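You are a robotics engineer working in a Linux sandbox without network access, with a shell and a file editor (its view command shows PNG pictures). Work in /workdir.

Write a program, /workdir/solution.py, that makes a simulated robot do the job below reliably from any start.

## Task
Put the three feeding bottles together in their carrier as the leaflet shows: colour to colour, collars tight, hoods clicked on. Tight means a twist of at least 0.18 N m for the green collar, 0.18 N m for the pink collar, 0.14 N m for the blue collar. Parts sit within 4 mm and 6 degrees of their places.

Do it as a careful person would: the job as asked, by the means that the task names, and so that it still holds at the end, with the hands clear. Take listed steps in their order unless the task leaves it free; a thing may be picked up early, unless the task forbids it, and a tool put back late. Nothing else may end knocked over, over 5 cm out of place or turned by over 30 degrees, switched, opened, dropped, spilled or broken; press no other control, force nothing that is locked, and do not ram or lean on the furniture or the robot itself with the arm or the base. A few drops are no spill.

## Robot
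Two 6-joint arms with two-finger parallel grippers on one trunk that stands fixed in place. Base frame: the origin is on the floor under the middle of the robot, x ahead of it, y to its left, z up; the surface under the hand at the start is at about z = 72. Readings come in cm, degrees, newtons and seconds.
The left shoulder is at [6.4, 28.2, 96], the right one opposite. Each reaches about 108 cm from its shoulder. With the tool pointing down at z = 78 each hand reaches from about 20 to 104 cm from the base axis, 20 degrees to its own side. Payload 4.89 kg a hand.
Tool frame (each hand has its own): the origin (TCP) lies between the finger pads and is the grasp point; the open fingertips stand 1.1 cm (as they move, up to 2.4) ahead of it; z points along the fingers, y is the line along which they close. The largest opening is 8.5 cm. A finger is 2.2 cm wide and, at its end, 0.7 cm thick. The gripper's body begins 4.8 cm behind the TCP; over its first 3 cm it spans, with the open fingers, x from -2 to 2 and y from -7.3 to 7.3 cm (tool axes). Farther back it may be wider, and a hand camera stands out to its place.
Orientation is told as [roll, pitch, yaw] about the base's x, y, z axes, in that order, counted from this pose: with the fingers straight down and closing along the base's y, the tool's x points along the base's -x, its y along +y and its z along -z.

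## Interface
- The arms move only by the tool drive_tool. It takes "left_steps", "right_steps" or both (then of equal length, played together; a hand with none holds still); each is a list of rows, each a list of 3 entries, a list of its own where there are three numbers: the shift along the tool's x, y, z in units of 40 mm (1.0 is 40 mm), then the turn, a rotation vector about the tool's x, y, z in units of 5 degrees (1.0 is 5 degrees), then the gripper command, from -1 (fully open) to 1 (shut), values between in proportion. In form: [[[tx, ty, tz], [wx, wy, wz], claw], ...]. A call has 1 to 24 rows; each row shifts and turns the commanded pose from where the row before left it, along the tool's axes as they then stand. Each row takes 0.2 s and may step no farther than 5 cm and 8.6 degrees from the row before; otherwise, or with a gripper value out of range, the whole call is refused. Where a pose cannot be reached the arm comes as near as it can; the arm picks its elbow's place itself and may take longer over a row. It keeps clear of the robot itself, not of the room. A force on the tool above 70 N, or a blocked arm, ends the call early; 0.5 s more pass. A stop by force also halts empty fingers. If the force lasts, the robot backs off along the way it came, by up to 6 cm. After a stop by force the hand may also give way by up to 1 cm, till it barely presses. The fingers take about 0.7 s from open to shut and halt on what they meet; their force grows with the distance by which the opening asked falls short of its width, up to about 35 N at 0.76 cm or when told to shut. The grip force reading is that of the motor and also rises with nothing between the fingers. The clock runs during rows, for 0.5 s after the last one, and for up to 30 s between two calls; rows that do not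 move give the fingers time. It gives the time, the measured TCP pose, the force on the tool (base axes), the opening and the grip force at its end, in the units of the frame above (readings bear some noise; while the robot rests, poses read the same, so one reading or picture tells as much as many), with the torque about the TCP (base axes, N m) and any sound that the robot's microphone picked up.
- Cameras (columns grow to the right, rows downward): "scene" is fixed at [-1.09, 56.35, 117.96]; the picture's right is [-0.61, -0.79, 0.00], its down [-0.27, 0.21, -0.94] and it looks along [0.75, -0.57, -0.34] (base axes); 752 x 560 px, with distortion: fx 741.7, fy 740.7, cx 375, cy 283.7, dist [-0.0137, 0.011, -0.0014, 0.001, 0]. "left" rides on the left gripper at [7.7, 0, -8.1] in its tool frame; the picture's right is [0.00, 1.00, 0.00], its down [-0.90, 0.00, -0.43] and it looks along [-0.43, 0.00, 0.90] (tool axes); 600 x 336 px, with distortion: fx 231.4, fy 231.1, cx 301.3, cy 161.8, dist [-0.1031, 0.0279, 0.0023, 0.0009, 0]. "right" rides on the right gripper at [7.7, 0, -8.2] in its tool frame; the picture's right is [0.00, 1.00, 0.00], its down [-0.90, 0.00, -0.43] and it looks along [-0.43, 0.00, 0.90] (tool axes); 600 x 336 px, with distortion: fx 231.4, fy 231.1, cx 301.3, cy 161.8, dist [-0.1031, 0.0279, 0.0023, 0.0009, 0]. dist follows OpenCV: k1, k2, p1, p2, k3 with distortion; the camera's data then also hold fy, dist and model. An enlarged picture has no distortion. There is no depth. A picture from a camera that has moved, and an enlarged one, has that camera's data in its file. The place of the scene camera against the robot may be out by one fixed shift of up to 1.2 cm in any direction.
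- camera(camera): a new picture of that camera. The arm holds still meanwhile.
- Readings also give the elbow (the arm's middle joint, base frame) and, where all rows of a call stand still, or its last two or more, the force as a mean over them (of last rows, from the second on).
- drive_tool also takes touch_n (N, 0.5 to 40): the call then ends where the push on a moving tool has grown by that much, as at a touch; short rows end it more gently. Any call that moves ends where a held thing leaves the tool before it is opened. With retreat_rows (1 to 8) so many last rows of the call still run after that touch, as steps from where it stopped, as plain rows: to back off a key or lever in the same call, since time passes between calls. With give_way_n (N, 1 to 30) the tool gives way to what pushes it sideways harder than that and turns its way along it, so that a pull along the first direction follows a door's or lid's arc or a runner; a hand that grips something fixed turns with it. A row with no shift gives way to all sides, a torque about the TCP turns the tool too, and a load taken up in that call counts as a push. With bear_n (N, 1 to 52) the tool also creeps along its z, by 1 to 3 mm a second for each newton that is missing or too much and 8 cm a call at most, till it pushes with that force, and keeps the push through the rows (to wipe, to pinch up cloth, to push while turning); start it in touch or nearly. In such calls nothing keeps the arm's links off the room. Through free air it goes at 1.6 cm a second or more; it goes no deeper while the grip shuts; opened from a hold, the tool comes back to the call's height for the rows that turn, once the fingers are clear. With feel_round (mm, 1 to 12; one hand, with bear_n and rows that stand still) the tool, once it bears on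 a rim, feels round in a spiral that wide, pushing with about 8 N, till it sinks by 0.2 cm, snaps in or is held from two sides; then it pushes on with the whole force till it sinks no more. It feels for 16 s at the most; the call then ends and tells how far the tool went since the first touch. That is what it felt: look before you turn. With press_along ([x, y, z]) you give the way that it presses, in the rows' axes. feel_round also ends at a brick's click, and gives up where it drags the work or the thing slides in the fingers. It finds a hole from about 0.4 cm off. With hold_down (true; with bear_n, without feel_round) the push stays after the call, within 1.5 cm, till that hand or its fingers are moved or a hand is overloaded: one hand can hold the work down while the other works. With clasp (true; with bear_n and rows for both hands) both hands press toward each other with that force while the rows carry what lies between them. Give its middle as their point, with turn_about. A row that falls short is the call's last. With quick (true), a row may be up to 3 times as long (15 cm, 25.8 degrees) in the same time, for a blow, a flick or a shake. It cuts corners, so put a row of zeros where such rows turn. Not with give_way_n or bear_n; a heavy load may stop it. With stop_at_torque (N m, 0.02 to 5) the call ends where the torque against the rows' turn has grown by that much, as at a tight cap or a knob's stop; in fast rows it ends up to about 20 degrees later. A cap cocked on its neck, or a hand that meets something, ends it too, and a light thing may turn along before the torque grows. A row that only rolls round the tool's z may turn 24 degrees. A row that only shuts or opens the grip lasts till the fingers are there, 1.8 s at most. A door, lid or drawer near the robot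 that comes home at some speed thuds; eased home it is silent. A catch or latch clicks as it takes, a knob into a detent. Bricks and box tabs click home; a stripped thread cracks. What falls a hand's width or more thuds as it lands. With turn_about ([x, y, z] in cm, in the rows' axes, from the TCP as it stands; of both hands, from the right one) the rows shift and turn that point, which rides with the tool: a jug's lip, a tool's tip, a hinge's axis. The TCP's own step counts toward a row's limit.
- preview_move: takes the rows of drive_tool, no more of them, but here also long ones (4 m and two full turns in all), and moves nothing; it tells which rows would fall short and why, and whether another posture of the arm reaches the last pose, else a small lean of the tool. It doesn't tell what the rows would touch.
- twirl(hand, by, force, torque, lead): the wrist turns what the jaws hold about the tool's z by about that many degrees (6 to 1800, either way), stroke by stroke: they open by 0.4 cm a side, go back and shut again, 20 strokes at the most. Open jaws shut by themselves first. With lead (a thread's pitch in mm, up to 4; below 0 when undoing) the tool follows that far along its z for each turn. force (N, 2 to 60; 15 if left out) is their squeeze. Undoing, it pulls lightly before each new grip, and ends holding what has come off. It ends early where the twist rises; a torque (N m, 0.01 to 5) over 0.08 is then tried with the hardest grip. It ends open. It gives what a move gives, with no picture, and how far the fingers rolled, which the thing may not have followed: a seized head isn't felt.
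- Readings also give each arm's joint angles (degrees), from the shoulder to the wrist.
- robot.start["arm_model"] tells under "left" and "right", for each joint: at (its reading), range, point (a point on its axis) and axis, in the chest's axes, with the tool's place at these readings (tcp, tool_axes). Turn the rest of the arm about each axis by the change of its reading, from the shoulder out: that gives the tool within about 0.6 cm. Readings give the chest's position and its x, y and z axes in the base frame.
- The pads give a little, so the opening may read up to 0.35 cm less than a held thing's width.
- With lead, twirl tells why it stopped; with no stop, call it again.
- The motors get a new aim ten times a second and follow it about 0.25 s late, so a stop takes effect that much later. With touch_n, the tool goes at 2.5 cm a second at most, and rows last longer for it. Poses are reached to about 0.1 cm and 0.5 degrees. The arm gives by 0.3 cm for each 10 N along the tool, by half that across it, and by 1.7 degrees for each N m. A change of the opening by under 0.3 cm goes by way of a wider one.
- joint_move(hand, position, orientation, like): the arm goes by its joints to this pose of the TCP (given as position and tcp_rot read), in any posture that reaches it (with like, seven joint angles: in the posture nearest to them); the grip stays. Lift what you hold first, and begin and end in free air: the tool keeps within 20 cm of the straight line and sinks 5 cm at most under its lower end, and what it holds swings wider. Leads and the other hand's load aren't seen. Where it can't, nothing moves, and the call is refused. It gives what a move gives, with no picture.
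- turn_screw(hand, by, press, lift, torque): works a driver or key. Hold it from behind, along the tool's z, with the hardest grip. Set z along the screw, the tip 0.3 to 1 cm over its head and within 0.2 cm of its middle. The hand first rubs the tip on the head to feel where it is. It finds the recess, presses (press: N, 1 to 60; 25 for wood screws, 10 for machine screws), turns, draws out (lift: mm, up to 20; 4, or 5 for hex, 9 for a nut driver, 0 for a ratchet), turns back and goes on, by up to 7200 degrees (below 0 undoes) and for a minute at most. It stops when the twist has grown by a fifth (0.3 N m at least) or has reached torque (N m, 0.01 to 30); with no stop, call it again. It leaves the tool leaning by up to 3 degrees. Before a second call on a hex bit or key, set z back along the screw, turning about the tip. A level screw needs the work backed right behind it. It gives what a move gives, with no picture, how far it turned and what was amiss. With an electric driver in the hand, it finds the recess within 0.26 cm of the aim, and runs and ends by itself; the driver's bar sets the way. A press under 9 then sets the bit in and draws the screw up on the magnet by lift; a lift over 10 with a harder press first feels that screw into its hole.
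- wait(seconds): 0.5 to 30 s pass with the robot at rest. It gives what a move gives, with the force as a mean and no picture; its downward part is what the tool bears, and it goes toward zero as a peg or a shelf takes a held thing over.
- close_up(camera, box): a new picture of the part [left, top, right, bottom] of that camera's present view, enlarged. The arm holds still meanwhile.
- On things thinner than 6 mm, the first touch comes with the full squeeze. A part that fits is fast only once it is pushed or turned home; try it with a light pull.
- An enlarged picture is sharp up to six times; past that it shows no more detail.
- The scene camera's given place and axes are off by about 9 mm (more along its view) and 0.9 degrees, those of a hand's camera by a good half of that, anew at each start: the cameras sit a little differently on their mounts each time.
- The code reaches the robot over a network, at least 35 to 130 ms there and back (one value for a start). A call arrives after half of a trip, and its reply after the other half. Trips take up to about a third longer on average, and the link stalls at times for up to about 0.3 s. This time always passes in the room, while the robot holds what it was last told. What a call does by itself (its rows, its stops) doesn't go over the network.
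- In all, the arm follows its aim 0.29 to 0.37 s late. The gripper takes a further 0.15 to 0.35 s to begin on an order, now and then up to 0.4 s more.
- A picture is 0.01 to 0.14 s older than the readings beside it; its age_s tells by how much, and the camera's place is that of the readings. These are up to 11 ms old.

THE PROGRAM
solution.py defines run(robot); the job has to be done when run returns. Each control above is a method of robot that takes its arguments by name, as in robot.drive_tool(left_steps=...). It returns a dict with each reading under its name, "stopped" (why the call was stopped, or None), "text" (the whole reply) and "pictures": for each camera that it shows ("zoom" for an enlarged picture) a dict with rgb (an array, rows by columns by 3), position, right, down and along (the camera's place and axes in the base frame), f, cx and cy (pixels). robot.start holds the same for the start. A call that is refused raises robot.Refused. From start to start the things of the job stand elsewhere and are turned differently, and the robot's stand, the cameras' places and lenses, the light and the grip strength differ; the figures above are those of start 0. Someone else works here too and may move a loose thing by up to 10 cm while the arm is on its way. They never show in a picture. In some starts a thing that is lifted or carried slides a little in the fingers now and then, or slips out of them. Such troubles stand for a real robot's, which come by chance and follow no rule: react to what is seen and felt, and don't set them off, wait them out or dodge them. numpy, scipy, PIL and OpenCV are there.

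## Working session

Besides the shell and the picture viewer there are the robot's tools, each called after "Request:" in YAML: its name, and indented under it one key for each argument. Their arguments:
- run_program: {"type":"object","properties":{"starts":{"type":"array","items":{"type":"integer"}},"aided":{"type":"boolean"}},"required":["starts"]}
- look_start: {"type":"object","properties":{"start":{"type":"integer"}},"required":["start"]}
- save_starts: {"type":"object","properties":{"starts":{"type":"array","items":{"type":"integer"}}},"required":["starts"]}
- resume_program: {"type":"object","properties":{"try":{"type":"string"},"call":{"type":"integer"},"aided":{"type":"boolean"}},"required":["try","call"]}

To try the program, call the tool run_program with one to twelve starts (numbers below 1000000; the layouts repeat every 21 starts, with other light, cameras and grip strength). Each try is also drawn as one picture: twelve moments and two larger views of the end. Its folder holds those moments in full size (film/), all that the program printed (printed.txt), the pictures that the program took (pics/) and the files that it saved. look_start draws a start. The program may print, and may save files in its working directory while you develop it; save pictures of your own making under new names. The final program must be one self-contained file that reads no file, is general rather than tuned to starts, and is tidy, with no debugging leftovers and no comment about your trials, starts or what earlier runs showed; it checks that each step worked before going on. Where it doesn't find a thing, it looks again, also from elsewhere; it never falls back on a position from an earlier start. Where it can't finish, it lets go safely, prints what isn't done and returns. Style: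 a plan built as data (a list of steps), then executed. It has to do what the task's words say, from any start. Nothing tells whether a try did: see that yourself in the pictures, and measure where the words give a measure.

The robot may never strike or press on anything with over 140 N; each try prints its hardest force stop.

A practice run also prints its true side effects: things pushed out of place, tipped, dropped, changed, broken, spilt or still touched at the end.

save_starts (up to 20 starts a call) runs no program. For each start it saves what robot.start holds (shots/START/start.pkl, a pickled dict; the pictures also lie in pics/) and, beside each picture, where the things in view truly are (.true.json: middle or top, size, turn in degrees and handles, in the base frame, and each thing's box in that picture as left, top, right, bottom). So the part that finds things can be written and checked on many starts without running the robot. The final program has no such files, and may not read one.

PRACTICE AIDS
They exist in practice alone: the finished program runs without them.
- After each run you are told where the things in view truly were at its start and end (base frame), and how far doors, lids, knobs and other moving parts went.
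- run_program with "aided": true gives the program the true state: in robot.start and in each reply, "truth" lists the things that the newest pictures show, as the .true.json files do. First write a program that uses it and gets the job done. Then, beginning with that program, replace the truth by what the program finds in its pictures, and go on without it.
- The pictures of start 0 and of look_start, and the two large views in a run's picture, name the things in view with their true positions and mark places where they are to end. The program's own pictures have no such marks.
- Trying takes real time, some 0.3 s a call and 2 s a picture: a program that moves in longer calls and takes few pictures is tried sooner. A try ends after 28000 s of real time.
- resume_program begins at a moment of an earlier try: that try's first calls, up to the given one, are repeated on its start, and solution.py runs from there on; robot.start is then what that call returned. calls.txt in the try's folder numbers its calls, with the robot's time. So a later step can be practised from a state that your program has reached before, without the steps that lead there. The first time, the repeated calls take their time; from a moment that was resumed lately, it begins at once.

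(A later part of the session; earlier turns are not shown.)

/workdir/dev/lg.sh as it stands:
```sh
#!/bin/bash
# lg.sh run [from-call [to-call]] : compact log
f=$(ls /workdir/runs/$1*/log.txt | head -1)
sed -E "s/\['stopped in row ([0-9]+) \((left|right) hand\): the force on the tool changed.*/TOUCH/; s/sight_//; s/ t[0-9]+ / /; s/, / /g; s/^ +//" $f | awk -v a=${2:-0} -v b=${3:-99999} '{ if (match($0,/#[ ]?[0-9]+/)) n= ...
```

```bash
cd /workdir && dev/lg.sh 023_start18 | cut -c1-200 | tail -40; cat dev/d1.py; cat dev/st.py
```

```text
close_on #204 left w1.7 gap 1.65 lean -50
standing #212 green bottle sc 0.48 d [-0.15 -0.08 0.0] ERR [0.05 -0.02 -0.02] tilt 0.0/0
load #214 gap 1.65 sc 0.47 change 0.14 ERR [0.0 -0.07 0.01] tilt 0.6/1
# 220 left {'touch_n': 5} [63.21 10.47 87.59] gap 1.65 F [-0.5 0.0 0.5] M [-0.01 -0.02 0.02] TOUCH
lower #220 True short -0.00 off [0.08 0.07] F [-0.5 0.0 0.5] gap 1.65
inspect #224 white tube sc 0.47 d [0.05 0.03 0.01] ERR [-0.0 0.02 0.04] tilt 0.4/0
>put #226 tube pink
loose #230 white tube sc 0.27 d [-0.01 -0.03 -0.08] ERR [-0.01 -0.04 -0.01] tilt 78.2/79
loose #232 white tube sc 0.28 d [0.0 -0.0 0.01] ERR [-0.01 -0.05 0.01] tilt 78.5/79
close_on #235 left w1.7 gap 1.64 lean -60
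standing #243 pink bottle sc 0.53 d [-0.07 0.03 0.0] ERR [-0.05 -0.04 -0.02] tilt 0.0/0
load #245 gap 1.64 sc 0.50 change 0.05 ERR [0.02 -0.03 0.05] tilt 0.5/1
# 250 left {'touch_n': 5} [62.96 2.27 87.47] gap 1.64 F [-0.2 0.1 0.9] M [0.02 -0.05 0.0] TOUCH
lower #250 True short 0.05 off [-0.02 -0.06] F [-0.2 0.1 0.9] gap 1.64
inspect #254 white tube sc 0.46 d [-0.01 0.04 -0.02] ERR [0.03 0.1 0.01] tilt 1.0/0
>put #256 tube blue
TROUBLE #256 there is no way to bring the white tube to its place
>make_room #256
>put #256 tube blue
TROUBLE #256 there is no way to bring the white tube to its place
>make_room #256
>put #256 tube blue
TROUBLE #256 there is no way to bring the white tube to its place
>make_room #256
>put #256 tube blue
TROUBLE #256 there is no way to bring the white tube to its place
>make_room #256
>put #256 tube blue
TROUBLE #256 there is no way to bring the white tube to its place
>make_room #256
>put #256 tube blue
TROUBLE #256 there is no way to bring the white tube to its place
>make_room #256
>put #256 tube blue
TROUBLE #256 there is no way to bring the white tube to its place
>make_room #256
>put #256 tube blue
TROUBLE #256 there is no way to bring the white tube to its place
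cpu 370 calls 258 time 361.1
wall {'preview_move': 36 'drive_tool': 227 'camera': 19 'close_up': 41}
# why is there no grasp?  run n kind place
exec(open('/workdir/dev/st.py').read())
run,n,kind,place=sys.argv[1:5]; j=load_state(run,int(n)); w=j.world; seat=j.seat(kind,place)
def why(arm,stands,work):
    sp=min(posture(arm.name,s[0]).spare for s in stands)
    if sp<4: return f'joint{sp:.0f}'
    S=np.concatenate([hull(arm.name,*s) for s in stands]); a=S[S[:,1]*SIDE[arm.name]<0]
    if len(a) and distance_between(a,parked_beside(arm.name))<ROOMY: return 'parked'
    d={t:v for t,v in w.distances(S).items() if t is not work}; t=min(d,key=d.get)
    return f'{t.kind}{d[t]:.1f}' if d[t]<=.08 else f'ok{d[t]:.1f}'
for part in [p for p in w.loose if p.name==seat.name]:
    print(part.name,part.middle,part.axis,part.tilt,'leaflet',w.fixed[-1].pose.at)
    level=unit(np.cross(part.axis,UP) if part.tilt>5 else heading(90))
    for grip,arm in product(GRIPS[kind],j.rig.arms):
        print(' ',grip.width,grip.low,arm.name)
        for lean in range(-150,151,10):
            if not nominal_load(kind,grip,lean): continue
            R=[]
            for spin in range(0,360,15):
                side=turn(part.axis,spin)@level
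                if angle_between(turn(side,lean)@part.axis,UP)<65:
                    g=Grasp(arm,part,grip,side,lean); P=g.pose
                    R.append(why(arm,[(P,grip.width),(P.shifted(LIFT*UP),grip.width,P.relative(part))]+[(P.backed(b),grip.wide) for b in np.linspace(0,g.depth+HOVER,5)],part))
            if R:
                c=plan_seating(w,arm,grip,nominal_load(kind,grip,lean),seat)[0]
                ok=[r for r in R if r.startswith('ok')]
                if ok or c<9: print('    lean',lean,'seat',round(c,2),ok[:4] or dict(Counter(r.rstrip('-0123456789.') for r in R)))
# load_state(run,n) -> Job with the state logged before call n
exec(open('/workdir/dev/vis.py').read())
sys.path.insert(0,'/workdir/dev'); from mock import Mock
_d=open('/workdir/dev/dbg.py').read(); exec(_d[_d.index('def fancy'):_d.index('STATES={}')])
@cache
def load_run(run): return pickle.load(open(glob.glob(f'/workdir/runs/{run}*/fits.pkl')[0],'rb'))
def load_state(run,n):
    D=load_run(run); n=max(k for k in D['states'] if k<=n); S=fancy(D['states'][n],{}); j=Job(Mock(0))
    j.world.__dict__.update(S['world'].__dict__); j.__dict__.update(S['job'])
    for a,d,l in zip(j.rig.arms,S['arms'],D['lens']): a.__dict__.update(d); a.lens=l
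    return j
def rec_view(j,r):
    p=dict(r['pic']); p['rgb']=cv2.imdecode(p['rgb'],1); return View(p,j.rig.arms[HANDS.index(r['hand'])].mount,Pose(*r['pose']),r['pieces'])
```

View /workdir/runs/023_start18/film.png

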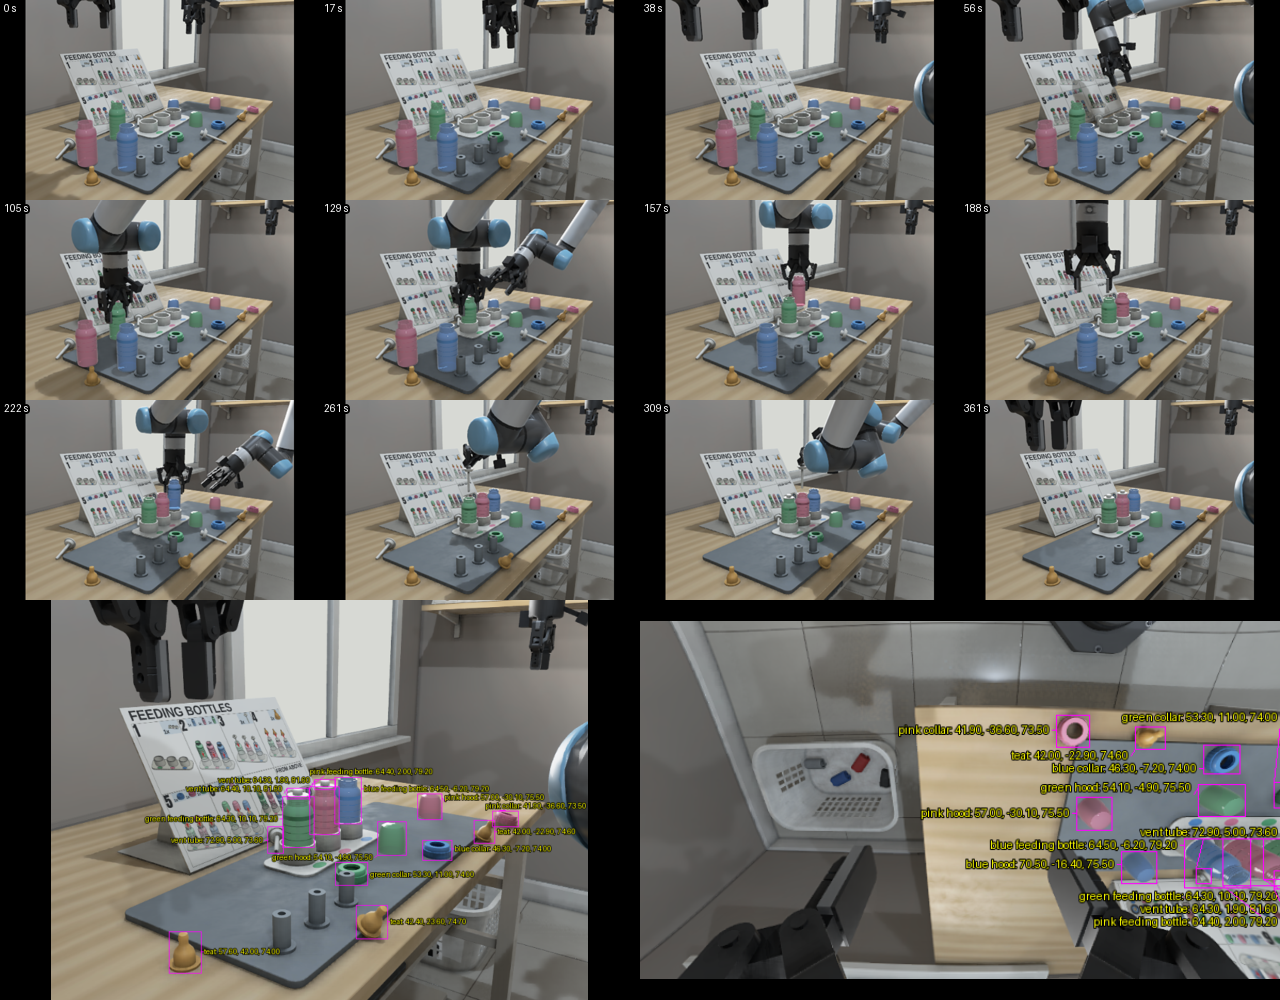

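```bash
cd /workdir && export OMP_NUM_THREADS=1; grep '^>' runs/023_start18/log.txt | head -3; (python dev/d1.py 023_start18 256 tube blue | cut -c1-170 > /tmp/a.txt &  python dev/d1.py 023_start18 110 tube blue | cut -c1-170 > /tmp/b.txt; wait); cat /tmp/a.txt | head -70
```

```text
>put #91 bottle green
>put #124 bottle pink
>put #155 bottle blue
white tube [72.935  5.012 73.678] [ 0.593 -0.804  0.034] 88.04383609591574 leaflet [83.846  2.036 85.229]
  1.7 7.95 left
    lean -80 seat 1.34 {'joint': 4, 'leaflet': 3, 'tube': 2}
    lean -70 seat 0.0 {'joint': 6, 'leaflet': 1, 'bottle': 2}
    lean -60 seat 0.0 {'joint': 9}
    lean -50 seat 0.0 {'joint': 7}
    lean -40 seat 0.0 {'joint': 7}
    lean -30 seat 0.0 {'joint': 5}
    lean 30 seat 0.06 {'joint': 5}
    lean 40 seat 0.06 {'joint': 7}
    lean 50 seat 0.05 {'joint': 7}
    lean 60 seat 0.06 {'joint': 9}
    lean 70 seat 0.15 {'joint': 7, 'leaflet': 2}
  1.7 7.95 right
    lean -80 seat 0.32 {'joint': 4, 'leaflet': 2, 'tube': 1, 'bottle': 1, 'hood': 1}
    lean -70 seat 0.05 {'joint': 4, 'leaflet': 2, 'bottle': 2, 'hood': 1}
    lean -60 seat 0.02 {'joint': 4, 'leaflet': 2, 'board': 1, 'bottle': 1, 'hood': 1}
    lean -50 seat 0.01 {'joint': 3, 'leaflet': 3, 'bottle': 1}
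    lean -40 seat 0.01 {'joint': 3, 'leaflet': 4}
    lean -30 seat 0.01 {'joint': 2, 'leaflet': 3}
    lean 30 seat 0.03 {'leaflet': 3, 'joint': 2}
    lean 40 seat 0.04 {'leaflet': 4, 'joint': 3}
    lean 50 seat 0.04 {'leaflet': 4, 'joint': 3}
    lean 60 seat 0.03 {'leaflet': 4, 'hood': 1, 'joint': 4}
    lean 70 seat 0.04 {'leaflet': 3, 'bottle': 1, 'hood': 1, 'joint': 4}
    lean 80 seat 0.05 {'leaflet': 2, 'bottle': 2, 'hood': 1, 'joint': 4}
    lean 90 seat 0.04 {'leaflet': 1, 'board': 1, 'bottle': 2, 'hood': 1, 'joint': 4}
  3.6 6.9 left
    lean -80 seat 2.1 {'joint': 4, 'leaflet': 2, 'board': 1, 'bottle': 2}
    lean -70 seat 0.01 {'joint': 6, 'board': 1, 'bottle': 1, 'tube': 1}
    lean -60 seat 0.01 {'joint': 9}
    lean -50 seat 0.02 {'joint': 7}
    lean -40 seat 0.01 {'joint': 7}
    lean -30 seat 0.01 {'joint': 5}
    lean 30 seat 0.06 {'joint': 5}
    lean 40 seat 0.06 {'joint': 7}
    lean 50 seat 0.06 {'joint': 7}
    lean 60 seat 0.08 {'joint': 9}
    lean 70 seat 0.34 {'joint': 7, 'leaflet': 1, 'board': 1}
  3.6 6.9 right
    lean -80 seat 0.32 {'joint': 4, 'leaflet': 1, 'board': 1, 'bottle': 2, 'hood': 1}
    lean -70 seat 0.04 {'joint': 4, 'leaflet': 1, 'board': 1, 'bottle': 1, 'table': 1, 'hood': 1}
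    lean -60 seat 0.02 {'joint': 4, 'leaflet': 1, 'board': 2, 'table': 1, 'hood': 1}
    lean -50 seat 0.01 {'joint': 3, 'leaflet': 2, 'board': 1, 'table': 1}
    lean -40 seat 0.01 {'joint': 3, 'leaflet': 4}
    lean -30 seat 0.01 {'joint': 2, 'leaflet': 3}
    lean 30 seat 0.03 {'leaflet': 3, 'joint': 2}
    lean 40 seat 0.04 {'leaflet': 4, 'joint': 3}
    lean 50 seat 0.07 {'leaflet': 4, 'joint': 3}
    lean 60 seat 0.05 {'leaflet': 4, 'hood': 1, 'joint': 4}
    lean 70 seat 0.04 {'leaflet': 2, 'board': 1, 'table': 1, 'hood': 1, 'joint': 4}
    lean 80 seat 0.06 {'leaflet': 1, 'board': 1, 'bottle': 2, 'hood': 1, 'joint': 4}
    lean 90 seat 0.33 {'leaflet': 1, 'board': 1, 'bottle': 3, 'joint': 4}
  0.68 4.2 left
  0.68 4.2 right
  0.68 2.8 left
  0.68 2.8 right
```

```bash
cd /workdir && cat src/d_body.py; sed -n 1,244p src/b_shapes.py
```

```text
# ---------------------------------------------------------------- the robot's body

OPEN = 8.5
SIDE = {"left": 1, "right": -1}
CAMERA = Pose(np.array([7.69, 0.0, -8.12]), turn([0, 1, 0], -25.5) @ turn(UP, 90))


def fingertip(gap):
    """How far the fingertips stand ahead of the TCP."""
    return np.sqrt(5.715 ** 2 - (3.73 - (OPEN - gap) / 2) ** 2) - 3.23


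def balls(corner, edges, radius, spacing):
    """Balls (x, y, z, radius) that fill the box spanned by the edges from the corner."""
    points = np.array([corner], float)
    for edge in np.array(edges, float):
        shares = np.linspace(0, 1, int(np.ceil(np.linalg.norm(edge) / spacing)) + 1)
        points = (points[:, None] + shares[:, None] * edge).reshape(-1, 3)
    return np.c_[points, np.full(len(points), radius)]


@cache
def gripper(gap):
    """The gripper's pieces in the tool frame, each as balls. The first four are the fingers, the last
    four the pieces behind the camera."""
    half, tip = gap / 2, fingertip(gap)
    joint, elbow = np.array([0, half + 0.8, tip - 4.3]), np.array([0, half + 2.6, tip - 5.0])
    knuckle = np.array([0, np.interp(gap, [1.2, 5.2, 8.5], [5.8, 6.2, 6.6]), np.interp(gap, [1.2, 5.2, 8.5], [-6.6, -7.7, -8.7])])
    root, motor = np.array([0, 1.3, -7.7]), np.array([0, 3.1, -8.4])

    def link(a, b, width):
        return balls(a - [width, 0, 0], [b - a, (2 * width, 0, 0)], 0.65, 0.9)

    finger = [balls((-0.85, half + 0.36, tip - 0.3), [(1.7, 0, 0), (0, 0, -3.2)], 0.36, 0.6),
              balls((-0.7, half + 0.9, tip - 1.05), [(1.4, 0, 0), (0, 0, -2.7)], 0.5, 0.7),
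              link(joint, root, 1.3), link(joint, elbow, 0.8), link(elbow, knuckle, 0.8), link(knuckle, motor, 0.8)]
    return [piece * [1, side, 1, 1] for piece in finger for side in (1, -1)] + [
        balls((-1.0, -1.8, -5.7), [(2.0, 0, 0), (0, 3.6, 0)], 0.95, 1.0),
        balls((0, -2.4, -8.0), [(0, 4.8, 0)], 2.1, 1.6),
        balls((-4.5, -0.6, -9.1), [(0, 1.2, 0), (0, 0, -2.2)], 1.0, 1.2),
        balls((7.4, -1.5, -9.0), [(1.7, 0, 0), (0, 3.0, 0), (0, 0, -1.7)], 1.0, 1.7),
        balls((3.8, 0, -12.0), [(3.2, 0, 1.4)], 1.6, 1.6),
        balls((0, 0, -12.2), [(0, 0, -12.0)], 4.2, 3.0)]


@dataclass
class Posture:
    """How an arm stands at a tool pose. spare is how many degrees are left until a joint is at its end or
    the arm meets itself; lower and upper are the arm below and above the elbow, as balls."""
    roll: float
    spare: float
    lower: np.ndarray
    upper: np.ndarray


def arm_plane(hand, at, pointing):
    """The shoulder, the wrist, the normal of the arm's plane, and the axis of the second wrist joint."""
    shoulder, wrist = np.array([6.0, 42.0 * SIDE[hand], 96.0]), at - 24.2 * pointing
    out = np.hypot(*(wrist - shoulder)[:2])
    normal = heading(bearing(wrist - shoulder) + SIDE[hand] * np.degrees(np.arcsin(13.4 / max(out, 13.4))) + 90)
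    return shoulder, wrist, normal, unit(np.cross(pointing, normal))


def posture(hand, pose):
    shoulder, wrist, normal, axis = arm_plane(hand, pose.at, pose.axes[:, 2])
    forward, bend = np.cross(normal, UP), wrist - 10.0 * axis
    out, rise = (bend - shoulder) @ forward, (bend - shoulder)[2]
    cosine = (out ** 2 + rise ** 2 - 42.5 ** 2 - 39.2 ** 2) / (2 * 42.5 * 39.2)
    fold = np.arccos(np.clip(cosine, -1, 1))
    lift = np.arctan2(out, rise) - np.arctan2(39.2 * np.sin(fold), 42.5 + 39.2 * np.cos(fold))
    pitch = np.degrees(lift + fold + np.arctan2(axis[2], axis @ forward))
    roll = np.degrees(np.arctan2(axis @ pose.axes[:, 1], -axis @ pose.axes[:, 0]))
    swing = angle_between(pose.axes[:, 2], SIDE[hand] * normal)
    spare = min(175 - abs(roll), np.degrees(fold) - 15, 158 - np.degrees(fold), 273 - pitch, 388 - pitch - np.degrees(fold),
                pitch + 66, 95 + np.degrees(lift), swing - 35, 170 - swing, np.hypot(*(wrist - shoulder)[:2]) - 18)
    elbow = shoulder + 42.5 * (np.sin(lift) * forward + np.cos(lift) * UP)
    offset = SIDE[hand] * 13.4 * normal
    lower = [balls(wrist + 2 * axis, [-14.5 * axis], 4.8, 3.7), balls(bend, [offset], 4.8, 3.7),
             balls(bend + offset, [elbow - bend - offset], 7.5, 6.0)]
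    upper = [balls(shoulder - offset, [elbow - shoulder], 6.5, 6.0), *(balls(joint, [-1.5 * offset], 6.5, 6.0) for joint in (shoulder, elbow))]
    return Posture(roll, spare, np.concatenate(lower), np.concatenate(upper))


def glide(hand, start, goal, step=4.5, degrees=7.5):
    """Poses from just after start up to goal, along a straight line and within the wrist's roll."""
    rolls = [posture(hand, pose).roll for pose in (start, goal)]
    count = int(np.ceil(max(apart(start.at, goal.at) / step, 1e-3)))
    while True:
        poses = [start]
        for share in np.arange(1, count + 1) / count:
            at = start.at + share * (goal.at - start.at)
            pointing = unit(start.axes[:, 2] + share * (goal.axes[:, 2] - start.axes[:, 2]))
            x = turn(pointing, rolls[0] + share * (rolls[1] - rolls[0])) @ -arm_plane(hand, at, pointing)[3]
            poses.append(Pose(at, np.array([x, np.cross(pointing, x), pointing]).T))
        turns = Rotation.from_matrix([a.axes.T @ b.axes for a, b in zip(poses, poses[1:])]).magnitude()
        if np.degrees(turns.max()) <= degrees or count > 200:
            return poses[1:]
        count = int(np.ceil(count * np.degrees(turns.max()) / degrees))


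def skin(load):
    """What the fingers hold, as a list of no or one piece."""
    return [np.pad(load.surface(1.0), ((0, 0), (0, 1)))] if load else []


def placed(pose, spheres):
    return np.c_[pose.place(spheres[:, :3]), spheres[:, 3]]


def hull(hand, pose, gap, load=None):
    """The gripper, the arm up to the elbow and what the fingers hold, as balls in the base frame."""
    return np.r_[placed(pose, np.concatenate(gripper(round(gap, 1)) + skin(load))), posture(hand, pose).lower]


def body(hand, pose, gap, load=None):
    """The hull with the upper arm."""
    return np.r_[hull(hand, pose, gap, load), posture(hand, pose).upper]


def distance_between(first, second):
    """The least distance between two sets of balls."""
    return (cdist(first[:, :3], second[:, :3]) - first[:, 3:] - second[:, 3]).min()


def camera_pose(eye, target, yaw):
    """The tool pose whose camera looks from eye at target, with the fingers on the side of the heading yaw."""
    along = unit(target - eye)
    right = unit(heading(yaw + 90) - along * (heading(yaw + 90) @ along))
    axes = np.array([right, np.cross(along, right), along]).T @ CAMERA.axes.T
    return Pose(eye - axes @ CAMERA.at, axes)


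# ---------------------------------------------------------------- shapes

class Solid:
    """A solid of revolution, given by its half section (radius, height), drawn anticlockwise."""
    CELL, MARGIN = 0.025, 1.5

    def __init__(self, section, creases=()):
        self.section = np.array(section, float)
        self.creases = creases
        self.radius, self.height = self.section.max(axis=0)
        self.sides = np.roll(self.section, -1, axis=0) - self.section
        self.normals = unit(self.sides[:, ::-1] * [1, -1])
        size = np.ceil([(self.height + 2 * self.MARGIN) / self.CELL, (self.radius + self.MARGIN) / self.CELL])
        inside = np.zeros(size.astype(int), np.uint8)
        corners = np.round((self.section + [0, self.MARGIN]) / self.CELL * 16).astype(np.int32)
        cv2.fillPoly(inside, [corners], 1, shift=4)
        self.field = self.CELL * (ndimage.distance_transform_edt(1 - inside) - ndimage.distance_transform_edt(inside))
        self.outlines = {}

    def distance(self, r, z):
        """Signed distance from the surface."""
        rows, columns = self.field.shape
        i, j = (z + self.MARGIN) / self.CELL + 0.5, r / self.CELL + 0.5
        i_in, j_in = np.clip(i, 0, rows - 1), np.minimum(j, columns - 1)
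        return self.field[i_in.astype(int), j_in.astype(int)] + self.CELL * np.hypot(i - i_in, j - j_in)

    def outline(self, eye_r, eye_z):
        """The edges seen from (eye_r, 0, eye_z): points, tangents, surface normals, and whether
        each lies against the background."""
        step = 0.01 * np.hypot(eye_r, eye_z)
        key = (round(np.degrees(np.arctan2(eye_r, eye_z))), round(np.log(step) * 30))
        if key not in self.outlines:
            self.outlines[key] = self._trace(np.array([eye_r, 0.0, eye_z]))
        return self.outlines[key]

    def _trace(self, eye, spacing=0.3):
        def lift(rz, t):
            return np.stack(np.broadcast_arrays(rz[..., 0] * np.cos(t), rz[..., 0] * np.sin(t), rz[..., 1]), -1)

        found = []
        for i, (corner, side, normal) in enumerate(zip(self.section, self.sides, self.normals)):
            before = self.normals[i - 1]
            if corner[0] > 0:
                t = np.linspace(0, 2 * np.pi, int(2 * np.pi * corner[0] / spacing) + 4, endpoint=False)
                points = lift(corner, t)
                faces = [np.sum(lift(n, t) * (eye - points), -1) > 0 for n in (before, normal)]
                convex = before[0] * normal[1] - before[1] * normal[0] > 0
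                keep = (faces[0] ^ faces[1]) & convex | faces[0] & faces[1] & (i in self.creases)
                tangents = np.stack([-np.sin(t), np.cos(t), 0 * t], -1)
                found.append((points[keep], tangents[keep], lift(unit(before + normal), t)[keep]))
            if normal[0] > 0.05 and eye[0] > 1e-3:
                count = max(1, round(np.linalg.norm(side) / spacing))
                rz = corner + side * (np.arange(count)[:, None] + 0.5) / count
                cosine = (rz[:, 0] - normal[1] * (eye[2] - rz[:, 1]) / normal[0]) / eye[0]
                rz, t = rz[np.abs(cosine) < 1], np.arccos(cosine[np.abs(cosine) < 1])
                found += [(lift(rz, s), lift(unit(side), s), lift(normal, s)) for s in (t, -t)]
        points, tangents, normals = (np.concatenate(column) for column in zip(*found))
        rays = unit(eye - points)
        normals = unit(np.cross(rays, tangents) * np.sum(np.cross(rays, tangents) * normals, -1, keepdims=True))
        steps = np.arange(0.15, np.hypot(self.height, 2 * self.radius), 0.1)[:, None, None]

        def meets(path):
            return (self.distance(np.hypot(path[..., 0], path[..., 1]), path[..., 2]) < 0).any(axis=0)

        outside = points + 0.06 * normals
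        seen = ~meets(outside + steps * rays)
        free = ~meets(outside - (steps - 0.15) * rays)
        return points[seen], tangents[seen], normals[seen], free[seen]


SOLIDS = {
    "bottle": Solid([(0, 0), (2.4, 0), (2.6, 0.2), (2.6, 8.6), (2.3, 9.2), (1.8, 9.7), (1.82, 11.2), (1.47, 11.2),
                     (1.47, 3.3), (0, 3.3)], creases=(6, 7)),
    "tube": Solid([(0, 0), (0.34, 0), (0.34, 6.8), (1.02, 6.8), (1.3, 7.2), (1.3, 7.5), (1.8, 7.5), (1.8, 7.8),
                   (0.85, 7.8), (0.85, 8.55), (0.7, 8.7), (0, 8.7)], creases=(6, 7, 8, 10)),
    "teat": Solid([(0, 1.2), (0.85, 1.2), (0.85, 0), (1.8, 0), (1.8, 0.3), (1.26, 0.3), (1.26, 1.27), (1.08, 1.92),
                   (0.66, 2.35), (0.5, 2.9), (0.58, 3.5), (0.45, 4.0), (0, 4.0)], creases=(2, 4)),
    "collar": Solid([(1.95, 0), (2.52, 0), (2.52, 1.2), (2.2, 1.2), (2.2, 1.85), (2.08, 2.0), (1.35, 2.0), (1.35, 1.6),
                     (1.9, 1.6)], creases=(0, 6)),
    "hood": Solid([(2.28, 0), (2.54, 0), (2.52, 1.0), (2.3, 3.7), (1.85, 4.75), (1.5, 5.0), (0, 5.0), (0, 4.7),
                   (1.7, 4.6), (2.1, 3.6)]),
    "cup": Solid([(0, 0), (3.13, 0), (3.13, 3.2), (2.88, 3.2), (2.68, 3.0), (2.68, 0.05), (0, 0.05)], creases=(2, 4)),
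    "peg": Solid([(0, 0), (1.7, 0), (1.7, 0.4), (1.1, 0.4), (1.1, 4.5), (0.42, 4.5), (0.42, 0.1), (0, 0.1)], creases=(4, 5)),
}

# Weights on log red, green and blue that make a thing of each colour stand out from its surroundings.
TINTS = {"green": (-0.8, 1.3, -0.5), "pink": (0.7, -1.4, 0.7), "blue": (-0.9, 0.0, 0.9), "amber": (0.8, 0.0, -0.8),
         "slate": (-0.9, 0.0, 0.8), "paper": (-0.7, 0.0, 1.0)}


@dataclass(eq=False)
class Part:
    """A solid with the middle of its foot at foot and its axis pointing from foot to head. The fingers
    may press it narrower along pinch, by the square of that vector's length."""
    kind: str
    colour: str
    foot: np.ndarray
    axis: np.ndarray = field(default_factory=UP.copy)
    score: float = 0.0
    pinch: np.ndarray = field(default_factory=lambda: np.zeros(3))

    @property
    def solid(self):
        return SOLIDS[self.kind]

    @property
    def middle(self):
        return self.at(self.solid.height / 2)

    @property
    def size(self):
        return np.hypot(self.solid.radius, self.solid.height / 2)

    @property
    def tilt(self):
        return angle_between(self.axis, UP)

    @property
    def name(self):
        return f"{self.colour} {self.kind}"

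    def at(self, height):
        return self.foot + height * self.axis

    def moved(self, rotation=np.eye(3), shift=0.0):
        return replace(self, foot=rotation @ self.foot + shift, axis=rotation @ self.axis)

    def distance(self, points):
        offset = points - self.foot
        z = offset @ self.axis
        return self.solid.distance(np.sqrt(np.maximum(np.einsum("...i,...i", offset, offset) - z * z, 0)), z)

    def outline(self, eye):
        """Edge points seen from eye, their outward normals, and whether each lies against the background."""
        z = (eye - self.foot) @ self.axis
        side = eye - self.at(z)
        r = np.linalg.norm(side)
        towards = side / r if r > 1e-6 else across(self.axis)[0]
        frame = np.array([towards, np.cross(self.axis, towards), self.axis])
        points, _, normals, free = self.solid.outline(r, z)
        return self.foot + points @ frame @ (np.eye(3) - np.outer(self.pinch, self.pinch)), normals @ frame, free

    def hides(self, points, eye):
        """Which of the points this part hides from eye."""
        rays = unit(eye - points)
        along = np.sum((self.middle - points) * rays, -1)
        size = self.size
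        near = (np.linalg.norm(points + along[:, None] * rays - self.middle, axis=-1) < size) & (along > -size)
        hidden = np.zeros(len(points), bool)
        if near.any():
            steps = np.maximum(along[near] + np.arange(-size, size, 0.2)[:, None], 0.3)
            hidden[near] = (self.distance(points[near] + steps[..., None] * rays[near]) < 0.05).any(axis=0)
        return hidden

    def surface(self, spacing=0.6):
        """Points spread over the outside."""
        first, second = across(self.axis)
        rings = []
        for corner, side in zip(self.solid.section, self.solid.sides):
            for r, z in corner + side * np.arange(0, 1, spacing / np.linalg.norm(side))[:, None]:
                t = np.linspace(0, 2 * np.pi, int(2 * np.pi * r / spacing) + 1, endpoint=False)[:, None]
                rings.append(self.at(z) + r * (np.cos(t) * first + np.sin(t) * second))
        return np.concatenate(rings)


@dataclass
class Dot:
    """One of the oval colour marks on the carrier."""
    colour: str
    foot: np.ndarray
    frame: np.ndarray
    kind = "dot"
    HALF_AXES = np.array([0.93, 1.5, 0.0])

    def outline(self, eye):
        circle = np.array([heading(degrees) for degrees in range(0, 360, 8)])
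        points = self.foot + circle * self.HALF_AXES @ self.frame.T
        outward = circle * self.HALF_AXES[[1, 0, 2]] @ self.frame.T
        normals = np.cross(np.cross(UP, outward), eye - points)
        return points, unit(normals), np.ones(len(points), bool)


@dataclass(eq=False)
class Slab:
    """A box that lies below its face; the face's middle and normal are the origin and z of pose."""
    kind: str
    colour: str
    pose: Pose
    extent: np.ndarray

    @property
    def middle(self):
        return self.pose.place([0, 0, -self.extent[2] / 2])

    @property
    def size(self):
        return np.linalg.norm(self.extent) / 2

    def distance(self, points):
        excess = np.abs((points - self.middle) @ self.pose.axes) - self.extent / 2
        return np.linalg.norm(np.maximum(excess, 0), axis=-1) + np.minimum(excess.max(axis=-1), 0)

    def surface(self):
        """Points along the rims of the face and the back."""
        shares = np.array(list(product(np.linspace(-0.5, 0.5, 9), np.linspace(-0.5, 0.5, 9), (0, -1))))
        return self.pose.place(shares[np.abs(shares[:, :2]).max(axis=1) == 0.5] * self.extent)

    def outline(self, eye, spacing=1.0):
        points, tangents = [], []
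        for out, sign in product((0, 1), (1, -1)):
            outward, along = sign * np.eye(3)[out], np.eye(3)[1 - out]
            flank_seen = self.pose.local(eye) @ outward > self.extent[out] / 2
            for t in np.arange(2 - self.extent[1 - out] / 2, self.extent[1 - out] / 2 - 2, spacing):
                points.append((outward / 2 - UP * flank_seen) * self.extent + t * along)
                tangents.append(np.cross(UP, outward))
        points = self.pose.place(points)
        normals = np.cross(np.array(tangents) @ self.pose.axes.T, eye - points)
        return points, unit(normals), np.ones(len(points), bool)


def block(kind, low, high):
    """A box along the base's axes."""
    low, high = np.array(low, float), np.array(high, float)
    return Slab(kind, "grey", Pose(np.r_[(low + high)[:2] / 2, high[2]], np.eye(3)), high - low)


@dataclass(eq=False)
class Carrier:
    """The origin of pose is on the floor of the middle cup and its x points away from the colour marks.
    colours run against its y."""
    pose: Pose
    colours: tuple
    PITCH, MARKS, RISE = 8.2, 4.5, 1.6

    def __post_init__(self):
        places = {colour: self.PITCH * (1 - i) for i, colour in enumerate(self.colours)}
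        self.cups = {colour: Part("cup", "grey", self.pose.place([0, y, 0])) for colour, y in places.items()}
        self.dots = [Dot(colour, self.pose.place([-self.MARKS, y, 0.04]), self.pose.axes) for colour, y in places.items()]
        self.plate = Slab("plate", "white", Pose(self.pose.place([-0.6, 0, 0]), self.pose.axes), np.array([10.3, 27, 0.6]))

    def things(self):
        return [self.plate, *self.cups.values()]
```

```bash
cd /workdir && export OMP_NUM_THREADS=1; grep -n "ok" /tmp/b.txt | head; sed -n 1,105p src/f_find.py; cat dev/lay.txt | cut -c1-260 | head -5
```

```text
3:    lean -90 seat inf ['ok0.1', 'ok0.5', 'ok0.9', 'ok0.5']
4:    lean -80 seat inf ['ok0.1', 'ok0.5', 'ok0.9', 'ok0.5']
5:    lean -70 seat 0.0 ['ok0.2', 'ok0.6', 'ok1.0', 'ok1.3']
6:    lean -60 seat 0.0 ['ok0.2', 'ok0.5', 'ok0.9', 'ok1.2']
7:    lean -50 seat 0.0 ['ok0.1', 'ok0.3', 'ok0.7', 'ok1.0']
8:    lean -40 seat 0.0 ['ok0.1', 'ok0.5', 'ok0.8', 'ok0.5']
9:    lean -30 seat 0.0 ['ok0.3', 'ok0.7', 'ok0.3']
10:    lean -20 seat 0.0 ['ok0.2', 'ok0.6', 'ok0.2']
11:    lean -10 seat 0.0 ['ok0.1', 'ok0.2']
15:    lean 40 seat 0.06 ['ok0.8', 'ok0.5', 'ok0.1', 'ok0.5']
# ---------------------------------------------------------------- finding the fixtures

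def level_grid(low, high, z, cell):
    x, y = np.meshgrid(np.arange(low[0], high[0], cell), np.arange(low[1], high[1], cell), indexing="ij")
    return np.stack([x, y, np.full_like(x, z)], -1)


def peaks(score, count, width):
    """The indices of the highest local maxima."""
    found = np.argwhere(score == ndimage.maximum_filter(score, width))
    return [tuple(index) for index in found[np.argsort(-score[tuple(found.T)])[:count]]]


def spot_carrier(view, table):
    """Where the carrier may stand, by the rows of three colour marks in the picture."""
    grid = level_grid((20, -60), (105, 60), table + Carrier.RISE, 0.3)
    colours, seen = view.sample(grid), view.shows(grid)
    marks = {}
    for colour in COLOURS:
        tint = colours @ np.array(TINTS[colour], np.float32)
        contrast = cv2.GaussianBlur(tint, None, 1.5) - cv2.morphologyEx(tint, cv2.MORPH_OPEN, np.ones((11, 11)))
        contrast = np.where(seen, cv2.GaussianBlur(contrast, None, 1.5), 0)
        marks[colour] = [grid[index] for index in peaks(contrast, 15, 9) if contrast[index] > 0.15]
    for order in permutations(COLOURS):
        for first, middle, last in product(*(marks[colour] for colour in order)):
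            if abs(apart(first, last) - 2 * Carrier.PITCH) < 1.3 and apart(middle, (first + last) / 2) < 0.7:
                axes = turn(UP, bearing(first - last) - 90)
                yield Carrier(Pose((first + middle + last) / 3 + Carrier.MARKS * axes[:, 0], axes), order)


def fit_carrier(carrier, views, reaches, others=(), mounts=(), table=None):
    """The carrier moved to lie on its edges in the views, and how well it does. The mounts given are
    calibrated along with it; its height then follows the pictures too, starting from the table's."""
    score = 0.0
    for reach in reaches:
        cups = list(carrier.cups.values())
        features = carrier.dots + (cups if reach < 0.6 else [])
        edges = [Edges(feature, view, reach, [thing for thing in (*cups, *others) if thing is not feature])
                 for view in views for feature in features if view.shows(feature.foot[None])[0]]
        edges, slopes = [e for e in edges if e.count > 8], []
        if not edges:
            return carrier, 0.0
        for e in edges:
            camera = -np.c_[e.normals @ e.view.axes, np.cross(e.points - e.view.eye, e.normals) @ e.view.axes]
            slopes.append(np.column_stack([e.normals, np.cross(e.points - carrier.pose.at, e.normals) @ UP]
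                                          + [camera * (mount is e.view.mount) for mount in mounts]))
        tolerances = np.r_[50, 50, 0.3 if mounts else 1e-3, 5, [0.5, 0.5, 0.5, 0.01, 0.01, 0.01] * len(mounts)]
        wrong = np.concatenate([[0, 0, carrier.pose.at[2] - table - Carrier.RISE if mounts else 0, 0]]
                               + [np.r_[mount.shift, mount.turn] for mount in mounts])
        change, score = best_change(edges, slopes, tolerances, np.diag(tolerances ** -2.0), -wrong / tolerances ** 2,
                                    search=False, widths=(6, 4, 2, 1) if reach > 0.4 else (2, 1.5, 1))
        carrier = replace(carrier, pose=Pose(carrier.pose.at + change[:3], turn(UP, np.degrees(change[3])) @ carrier.pose.axes))
        for mount, step in zip(mounts, change[4:].reshape(-1, 6)):
            mount.shift, mount.turn = mount.shift + step[:3], mount.turn + step[3:]
        for view in views:
            view.update()
    return carrier, score


def find_carrier(views, table):
    """The carrier as the clearest of the views shows it, or None. In doubt, its marks face the robot."""
    found = [fit_carrier(guess, [view], (1.0, 0.6)) for view in views for guess in spot_carrier(view, table)
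             if view.shows(np.array([cup.middle for cup in guess.cups.values()])).all()]
    carrier, score = max(found, key=lambda each: each[1] + 0.05 * each[0].pose.axes[0, 0], default=(None, 0))
    return carrier if score > 0.45 else None


def fit_slab(slab, views, reaches):
    """The slab slid and turned on the table to lie on its edges in the views, and how well it does."""
    for reach in reaches:
        edges = [e for e in (Edges(slab, view, reach) for view in views) if e.count > 4]
        if not edges:
            return slab, 0.0
        slopes = [np.c_[e.normals[:, :2], np.cross(e.points - slab.pose.at, e.normals) @ UP] for e in edges]
        change, score = best_change(edges, slopes, np.array([0.5, 0.5, 0.015]) * reach, np.zeros((3, 3)))
        pose = slab.pose.turned(turn(UP, np.degrees(change[2])), slab.pose.at).shifted([*change[:2], 0])
        slab = replace(slab, pose=pose)
    return slab, score


def find_pegs(views, board):
    """The three pegs, at whichever end of the board they show."""
    ends = [[Part("peg", "grey", board.pose.place([-9 * end, y * end, 0])) for y in (17, 24.5, 32)] for end in (1, -1)]
    return max(ends, key=lambda pegs: sum(fit(peg, views, (0.5,), lean=0).score for peg in pegs))


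def find_board(views, carrier):
    """The draining board that the carrier stands on. Its grey tells the cameras' colour cast."""
    guess = Slab("board", "slate", Pose(carrier.pose.place([-6.0, 0, -0.6]), carrier.pose.axes), np.array([30.0, 74.0, 1.0]))
    board = fit_slab(guess, views, (8, 3, 1.5, 0.8))[0]
    patch = board.pose.place(level_grid((-14, -36), (14, 36), 0, 1.5).reshape(1, -1, 3))
    for mount in {view.mount for view in views}:
        mount.grey = np.median(np.concatenate([view.sample(patch)[view.shows(patch)] for view in views if view.mount is mount]), axis=0)
    return board


def find_leaflet(views, carrier):
    """The leaflet, which leans back behind the carrier, with its stand."""
    leaning = carrier.pose.axes @ turn([0, 1, 0], -63.2)
    guesses = [Slab("leaflet", "paper", Pose(carrier.pose.place([x, y, 13.25 - Carrier.RISE]), leaning), np.array([29.7, 42.0, 0.2]))
               for x, y in product((19, 27), (-24, -12, 0, 12, 24))]
    face = max((fit_slab(guess, views, (10, 5, 2.5, 1.2)) for guess in guesses), key=lambda each: each[1])[0]
    return replace(face, extent=face.extent + [0, 0, 17])


== 0 16 [63.21, 30.32, 101.94] [64.38, -23.7, 104.13] [0.0, 0.0, 0.0] [ -1.09  56.35 117.96]
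   green feeding  [82.6, 19.9, 78.6] [5.2, 5.2, 11.2] 83.0  [73.0, 84.2]
   pink feeding b [55.8, 9.8, 78.6] [5.2, 5.2, 11.2] -91.0  [73.0, 84.2]
   blue feeding b [54.2, 2.5, 78.6] [5.2, 5.2, 11.2] -173.0  [73.0, 84.2]
   bottle carrier [73.9, -3.0, 74.9] [27.0, 10.3, 3.8] -90.0  [73.0, 76.8]
```

```bash
cd /workdir && cat dev/sim.py; cat dev/mkworld2.py; ls dev/worlds
```

```text
# logic mock: sim.py [event=...] starts
import glob,pickle,sys,time,copy
for f in sorted(glob.glob('/workdir/src/*.py')): exec(compile(open(f).read(),f,'exec'))
sys.path.insert(0,'/workdir/dev'); from mock import Mock
class Sim(Mock):
    Refused=KeyboardInterrupt
    def __init__(s,n,opt):
        Mock.__init__(s,n%20); D=pickle.load(open(f'/workdir/dev/worlds/{n}.pkl','rb')); s.opt=opt; s.rng=np.random.default_rng(int(opt.get('seed',0))+n)
        w=s.w=World(); w.carrier=Carrier(Pose(D['c'],np.eye(3)),COLOURS); w.board=Slab('board','slate',Pose(D['c']+[-6,0,-.6],np.eye(3)),np.array([30,74,1.]))
        s.pegs=[Part('peg','grey',w.board.pose.place([-9,y,0])) for y in(17,24.5,32)]; s.leaf=Slab('leaflet','paper',Pose(*D['leaf']),np.array([29.7,42,17.]))
        w.fixed=[w.board,s.leaf]+s.pegs; w.loose=[Part(*a) for a in D['parts']]; s.held={}; s.twist=Counter(); s.gap={h:8.5 for h in HANDS}; s.hits=Counter(); s.r.update(stopped=None,text=''); s.picks=0; s.seated=set()
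    def rest(s,p,tilt=None,radius=8):
        for k in range(200):
            t=s.rng.choice(RESTS[p.kind]) if tilt is None else tilt; ax=turn(heading(s.rng.uniform(0,360)),t)@UP
            q=Part(p.kind,p.colour,np.r_[p.middle[:2]+s.rng.uniform(-1,1,2)*radius*(1+k/50),0]-ax*p.solid.height/2,ax); X=q.surface(); q.foot=q.foot+UP*((s.w.ground(X)-X[:,2]).max()); X=q.surface()
            if X[:,0].min()>s.w.board.pose.at[0]-19 and all(o is p or o.kind in GROUND or o.distance(X).min()>.5 for o in s.w.things()): break
        p.foot,p.axis=q.foot,q.axis; print('   sim: put',p.name,'at',p.middle.round(1),'tilt',round(p.tilt))
    def drive_tool(s,**k):
        h='left' if 'left_steps' in k else 'right'; stop=None; text=''; s.calls+=1; assert 0<len(k[h+'_steps'])<=24
        for row in k[h+'_steps']:
            old=Pose(*s.P[h]); t=s.t; Mock.drive_tool(s,**{h+'_steps':[row]}); s.t=t+.2; s.calls-=1; P=Pose(*s.P[h]); ask=(1-row[2])*4.25
            if posture(h,P).spare<0: s.hits['joint']+=1
            if h in s.held:
                p,rel,wd=s.held[h]
                if ask>wd: del s.held[h]; s.drop(p)
                elif p in s.seated and ('stop_at_torque' in k or len(s.held)==2 and p.kind in('collar','bottle')):
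                    if p.kind=='collar': s.twist[p]+=bearing(old.axes[:,0]@turn(UP,bearing(P.axes[:,0]))); s.r[h+'_moment']=[0,0,max(0,s.twist[p]-700)*.03]; stop=stop or('stop_at_torque' in k and s.twist[p]>704)
                else:
                    q=P.carried(rel); p.foot,p.axis=q.foot,q.axis; s.seated.discard(p)
                    floor=min([c.foot[2]+SEATS[p.kind].height for c in s.w.carrier.cups.values() if apart(c.foot[:2],p.foot[:2])<1] or [p.foot[2]+(s.w.ground(p.surface())-p.surface()[:,2]).max()])
                    if 'touch_n' in k and p.foot[2]<floor:
                        d=UP*(floor-p.foot[2]); p.foot=p.foot+d; s.P[h]=(P.at+d,P.axes); s.r[h+'_position']=(P.at+d).tolist(); stop='touch'; text='heard: snap'*(p.kind=='hood')
                    elif P.at[2]>88 and s.rng.random()<float(s.opt.get('drop',0)) and p.kind in s.opt.get('kind',p.kind):
                        del s.held[h]; s.rest(p,int(s.opt['tilt']) if 'tilt' in s.opt else None); stop='left'
            elif ask<s.gap[h]-.2:
                for p in s.w.loose:
                    rel=P.relative(p); X=rel.surface(.15); X=X[(abs(X[:,0])<1.1)&(X[:,2]<fingertip(ask+(.45 if p.kind=='tube' else 1.3))-.03)&(X[:,2]>-1.6)&(abs(X[:,1])<s.gap[h]/2+.1)]
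                    if len(X) and np.ptp(X[:,1])>ask+.25: s.held[h]=(p,rel,np.ptp(X[:,1])-.05); break
            s.gap[h]=s.r[h+'_finger_gap']=max(ask,s.held[h][2]) if h in s.held else ask
            if h not in s.held: s.r[h+'_moment']=[0,0,0]
            H=hull(h,Pose(*s.P[h]),s.gap[h])
            for o,d in s.w.distances(H).items():
                if d<-.1 and not any(o is v[0] for v in s.held.values()): s.hits[o.kind]+=1
            o=HANDS[h=='left']
            if distance_between(H,hull(o,Pose(*s.P[o]),s.gap[o]))<0: s.hits['arms']+=1
            if stop: break
        s.t+=.6; return dict(s.r,stopped=stop or None,text=text,time=s.t)
    def drop(s,p):
        if any(v[0] is p for v in s.held.values()): return
        for c in s.w.carrier.cups.values():
            if apart(c.foot[:2],p.foot[:2])<1: p.foot=c.foot+UP*(SEATS[p.kind].height-.6*(s.twist[p]>700)); p.axis=UP; s.seated.add(p); return
        if min(abs(p.tilt-t) for t in RESTS[p.kind])>5: s.rest(p,0 if p.tilt<{'hood':44,'teat':56,'collar':68}.get(p.kind,20) else RESTS[p.kind][1],.5)
        else: print('   sim: set down',p.name,p.middle.round(1),round(p.tilt))
    def camera(s,camera):
        if s.calls>40 and s.rng.random()<float(s.opt.get('move',0)):
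            L=[p for p in s.w.loose if p not in s.seated and not any(v[0] is p for v in s.held.values())]
            if L: p=min(L,key=lambda p:apart(p.middle,s.P[camera][0])); s.rest(p,0 if p.tilt<45 else RESTS[p.kind][1],7)
        return Mock.camera(s,camera)
def fit(part,views,reaches,*a,**k):
    if part.kind in('cup','peg'): return replace(part,score=.5)
    t=min((p for p in S.w.loose if p.name==part.name),key=lambda p:apart(p.middle,part.middle))
    return replace(t,foot=t.foot.copy(),score=.5) if apart(t.middle,part.middle)<reaches[0]+.3 else replace(part,score=0.05)
def filled(part,views,others=()): return .8*(fit(part,views,[1.5]).score>.3)
def detect(wanted,views,world,*a):
    free=[p for p in S.w.loose if p not in S.seated and not any(v[0] is p for v in S.held.values())]; n=Counter(wanted); out=[]
    for p in free:
        if n[p.kind,p.colour]: n[p.kind,p.colour]-=1; out.append(replace(p,foot=p.foot.copy(),score=.5))
    return out
find_carrier=lambda *a:S.w.carrier; fit_carrier=lambda *a,**k:(S.w.carrier,.5); find_board=lambda *a:S.w.board; find_pegs=lambda *a:S.pegs; find_leaflet=lambda *a:S.leaf
opt=dict(a.split('=') for a in sys.argv[1:] if '=' in a)
for n in [int(a) for a in sys.argv[1:] if '=' not in a]:
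    S=Sim(n,opt); t=time.time(); run(S); print('==',n,'seated',len(S.seated),'calls',S.calls,'t',round(S.t),'hits',dict(S.hits),'cpu',round(time.time()-t),flush=True)
exec(open('/workdir/dev/st.py').read())
for run in sys.argv[1:]:
    D=load_run(run); w=load_state(run,min(D['states'])).world; n=int(run.split('start')[1])%21; L=w.fixed[-1].pose
    pickle.dump(dict(c=w.carrier.pose.at,leaf=(L.at,L.axes),parts=[(p.kind,p.colour,p.foot,p.axis) for p in w.loose]),open(f'/workdir/dev/worlds/{n}.pkl','wb')); print(n,len(w.loose),w.board.pose.at-w.carrier.pose.at,w.fixed[1].foot-w.board.pose.at)
0.pkl
1.pkl
10.pkl
11.pkl
12.pkl
13.pkl
14.pkl
15.pkl
16.pkl
2.pkl
3.pkl
4.pkl
5.pkl
6.pkl
7.pkl
8.pkl
9.pkl
```

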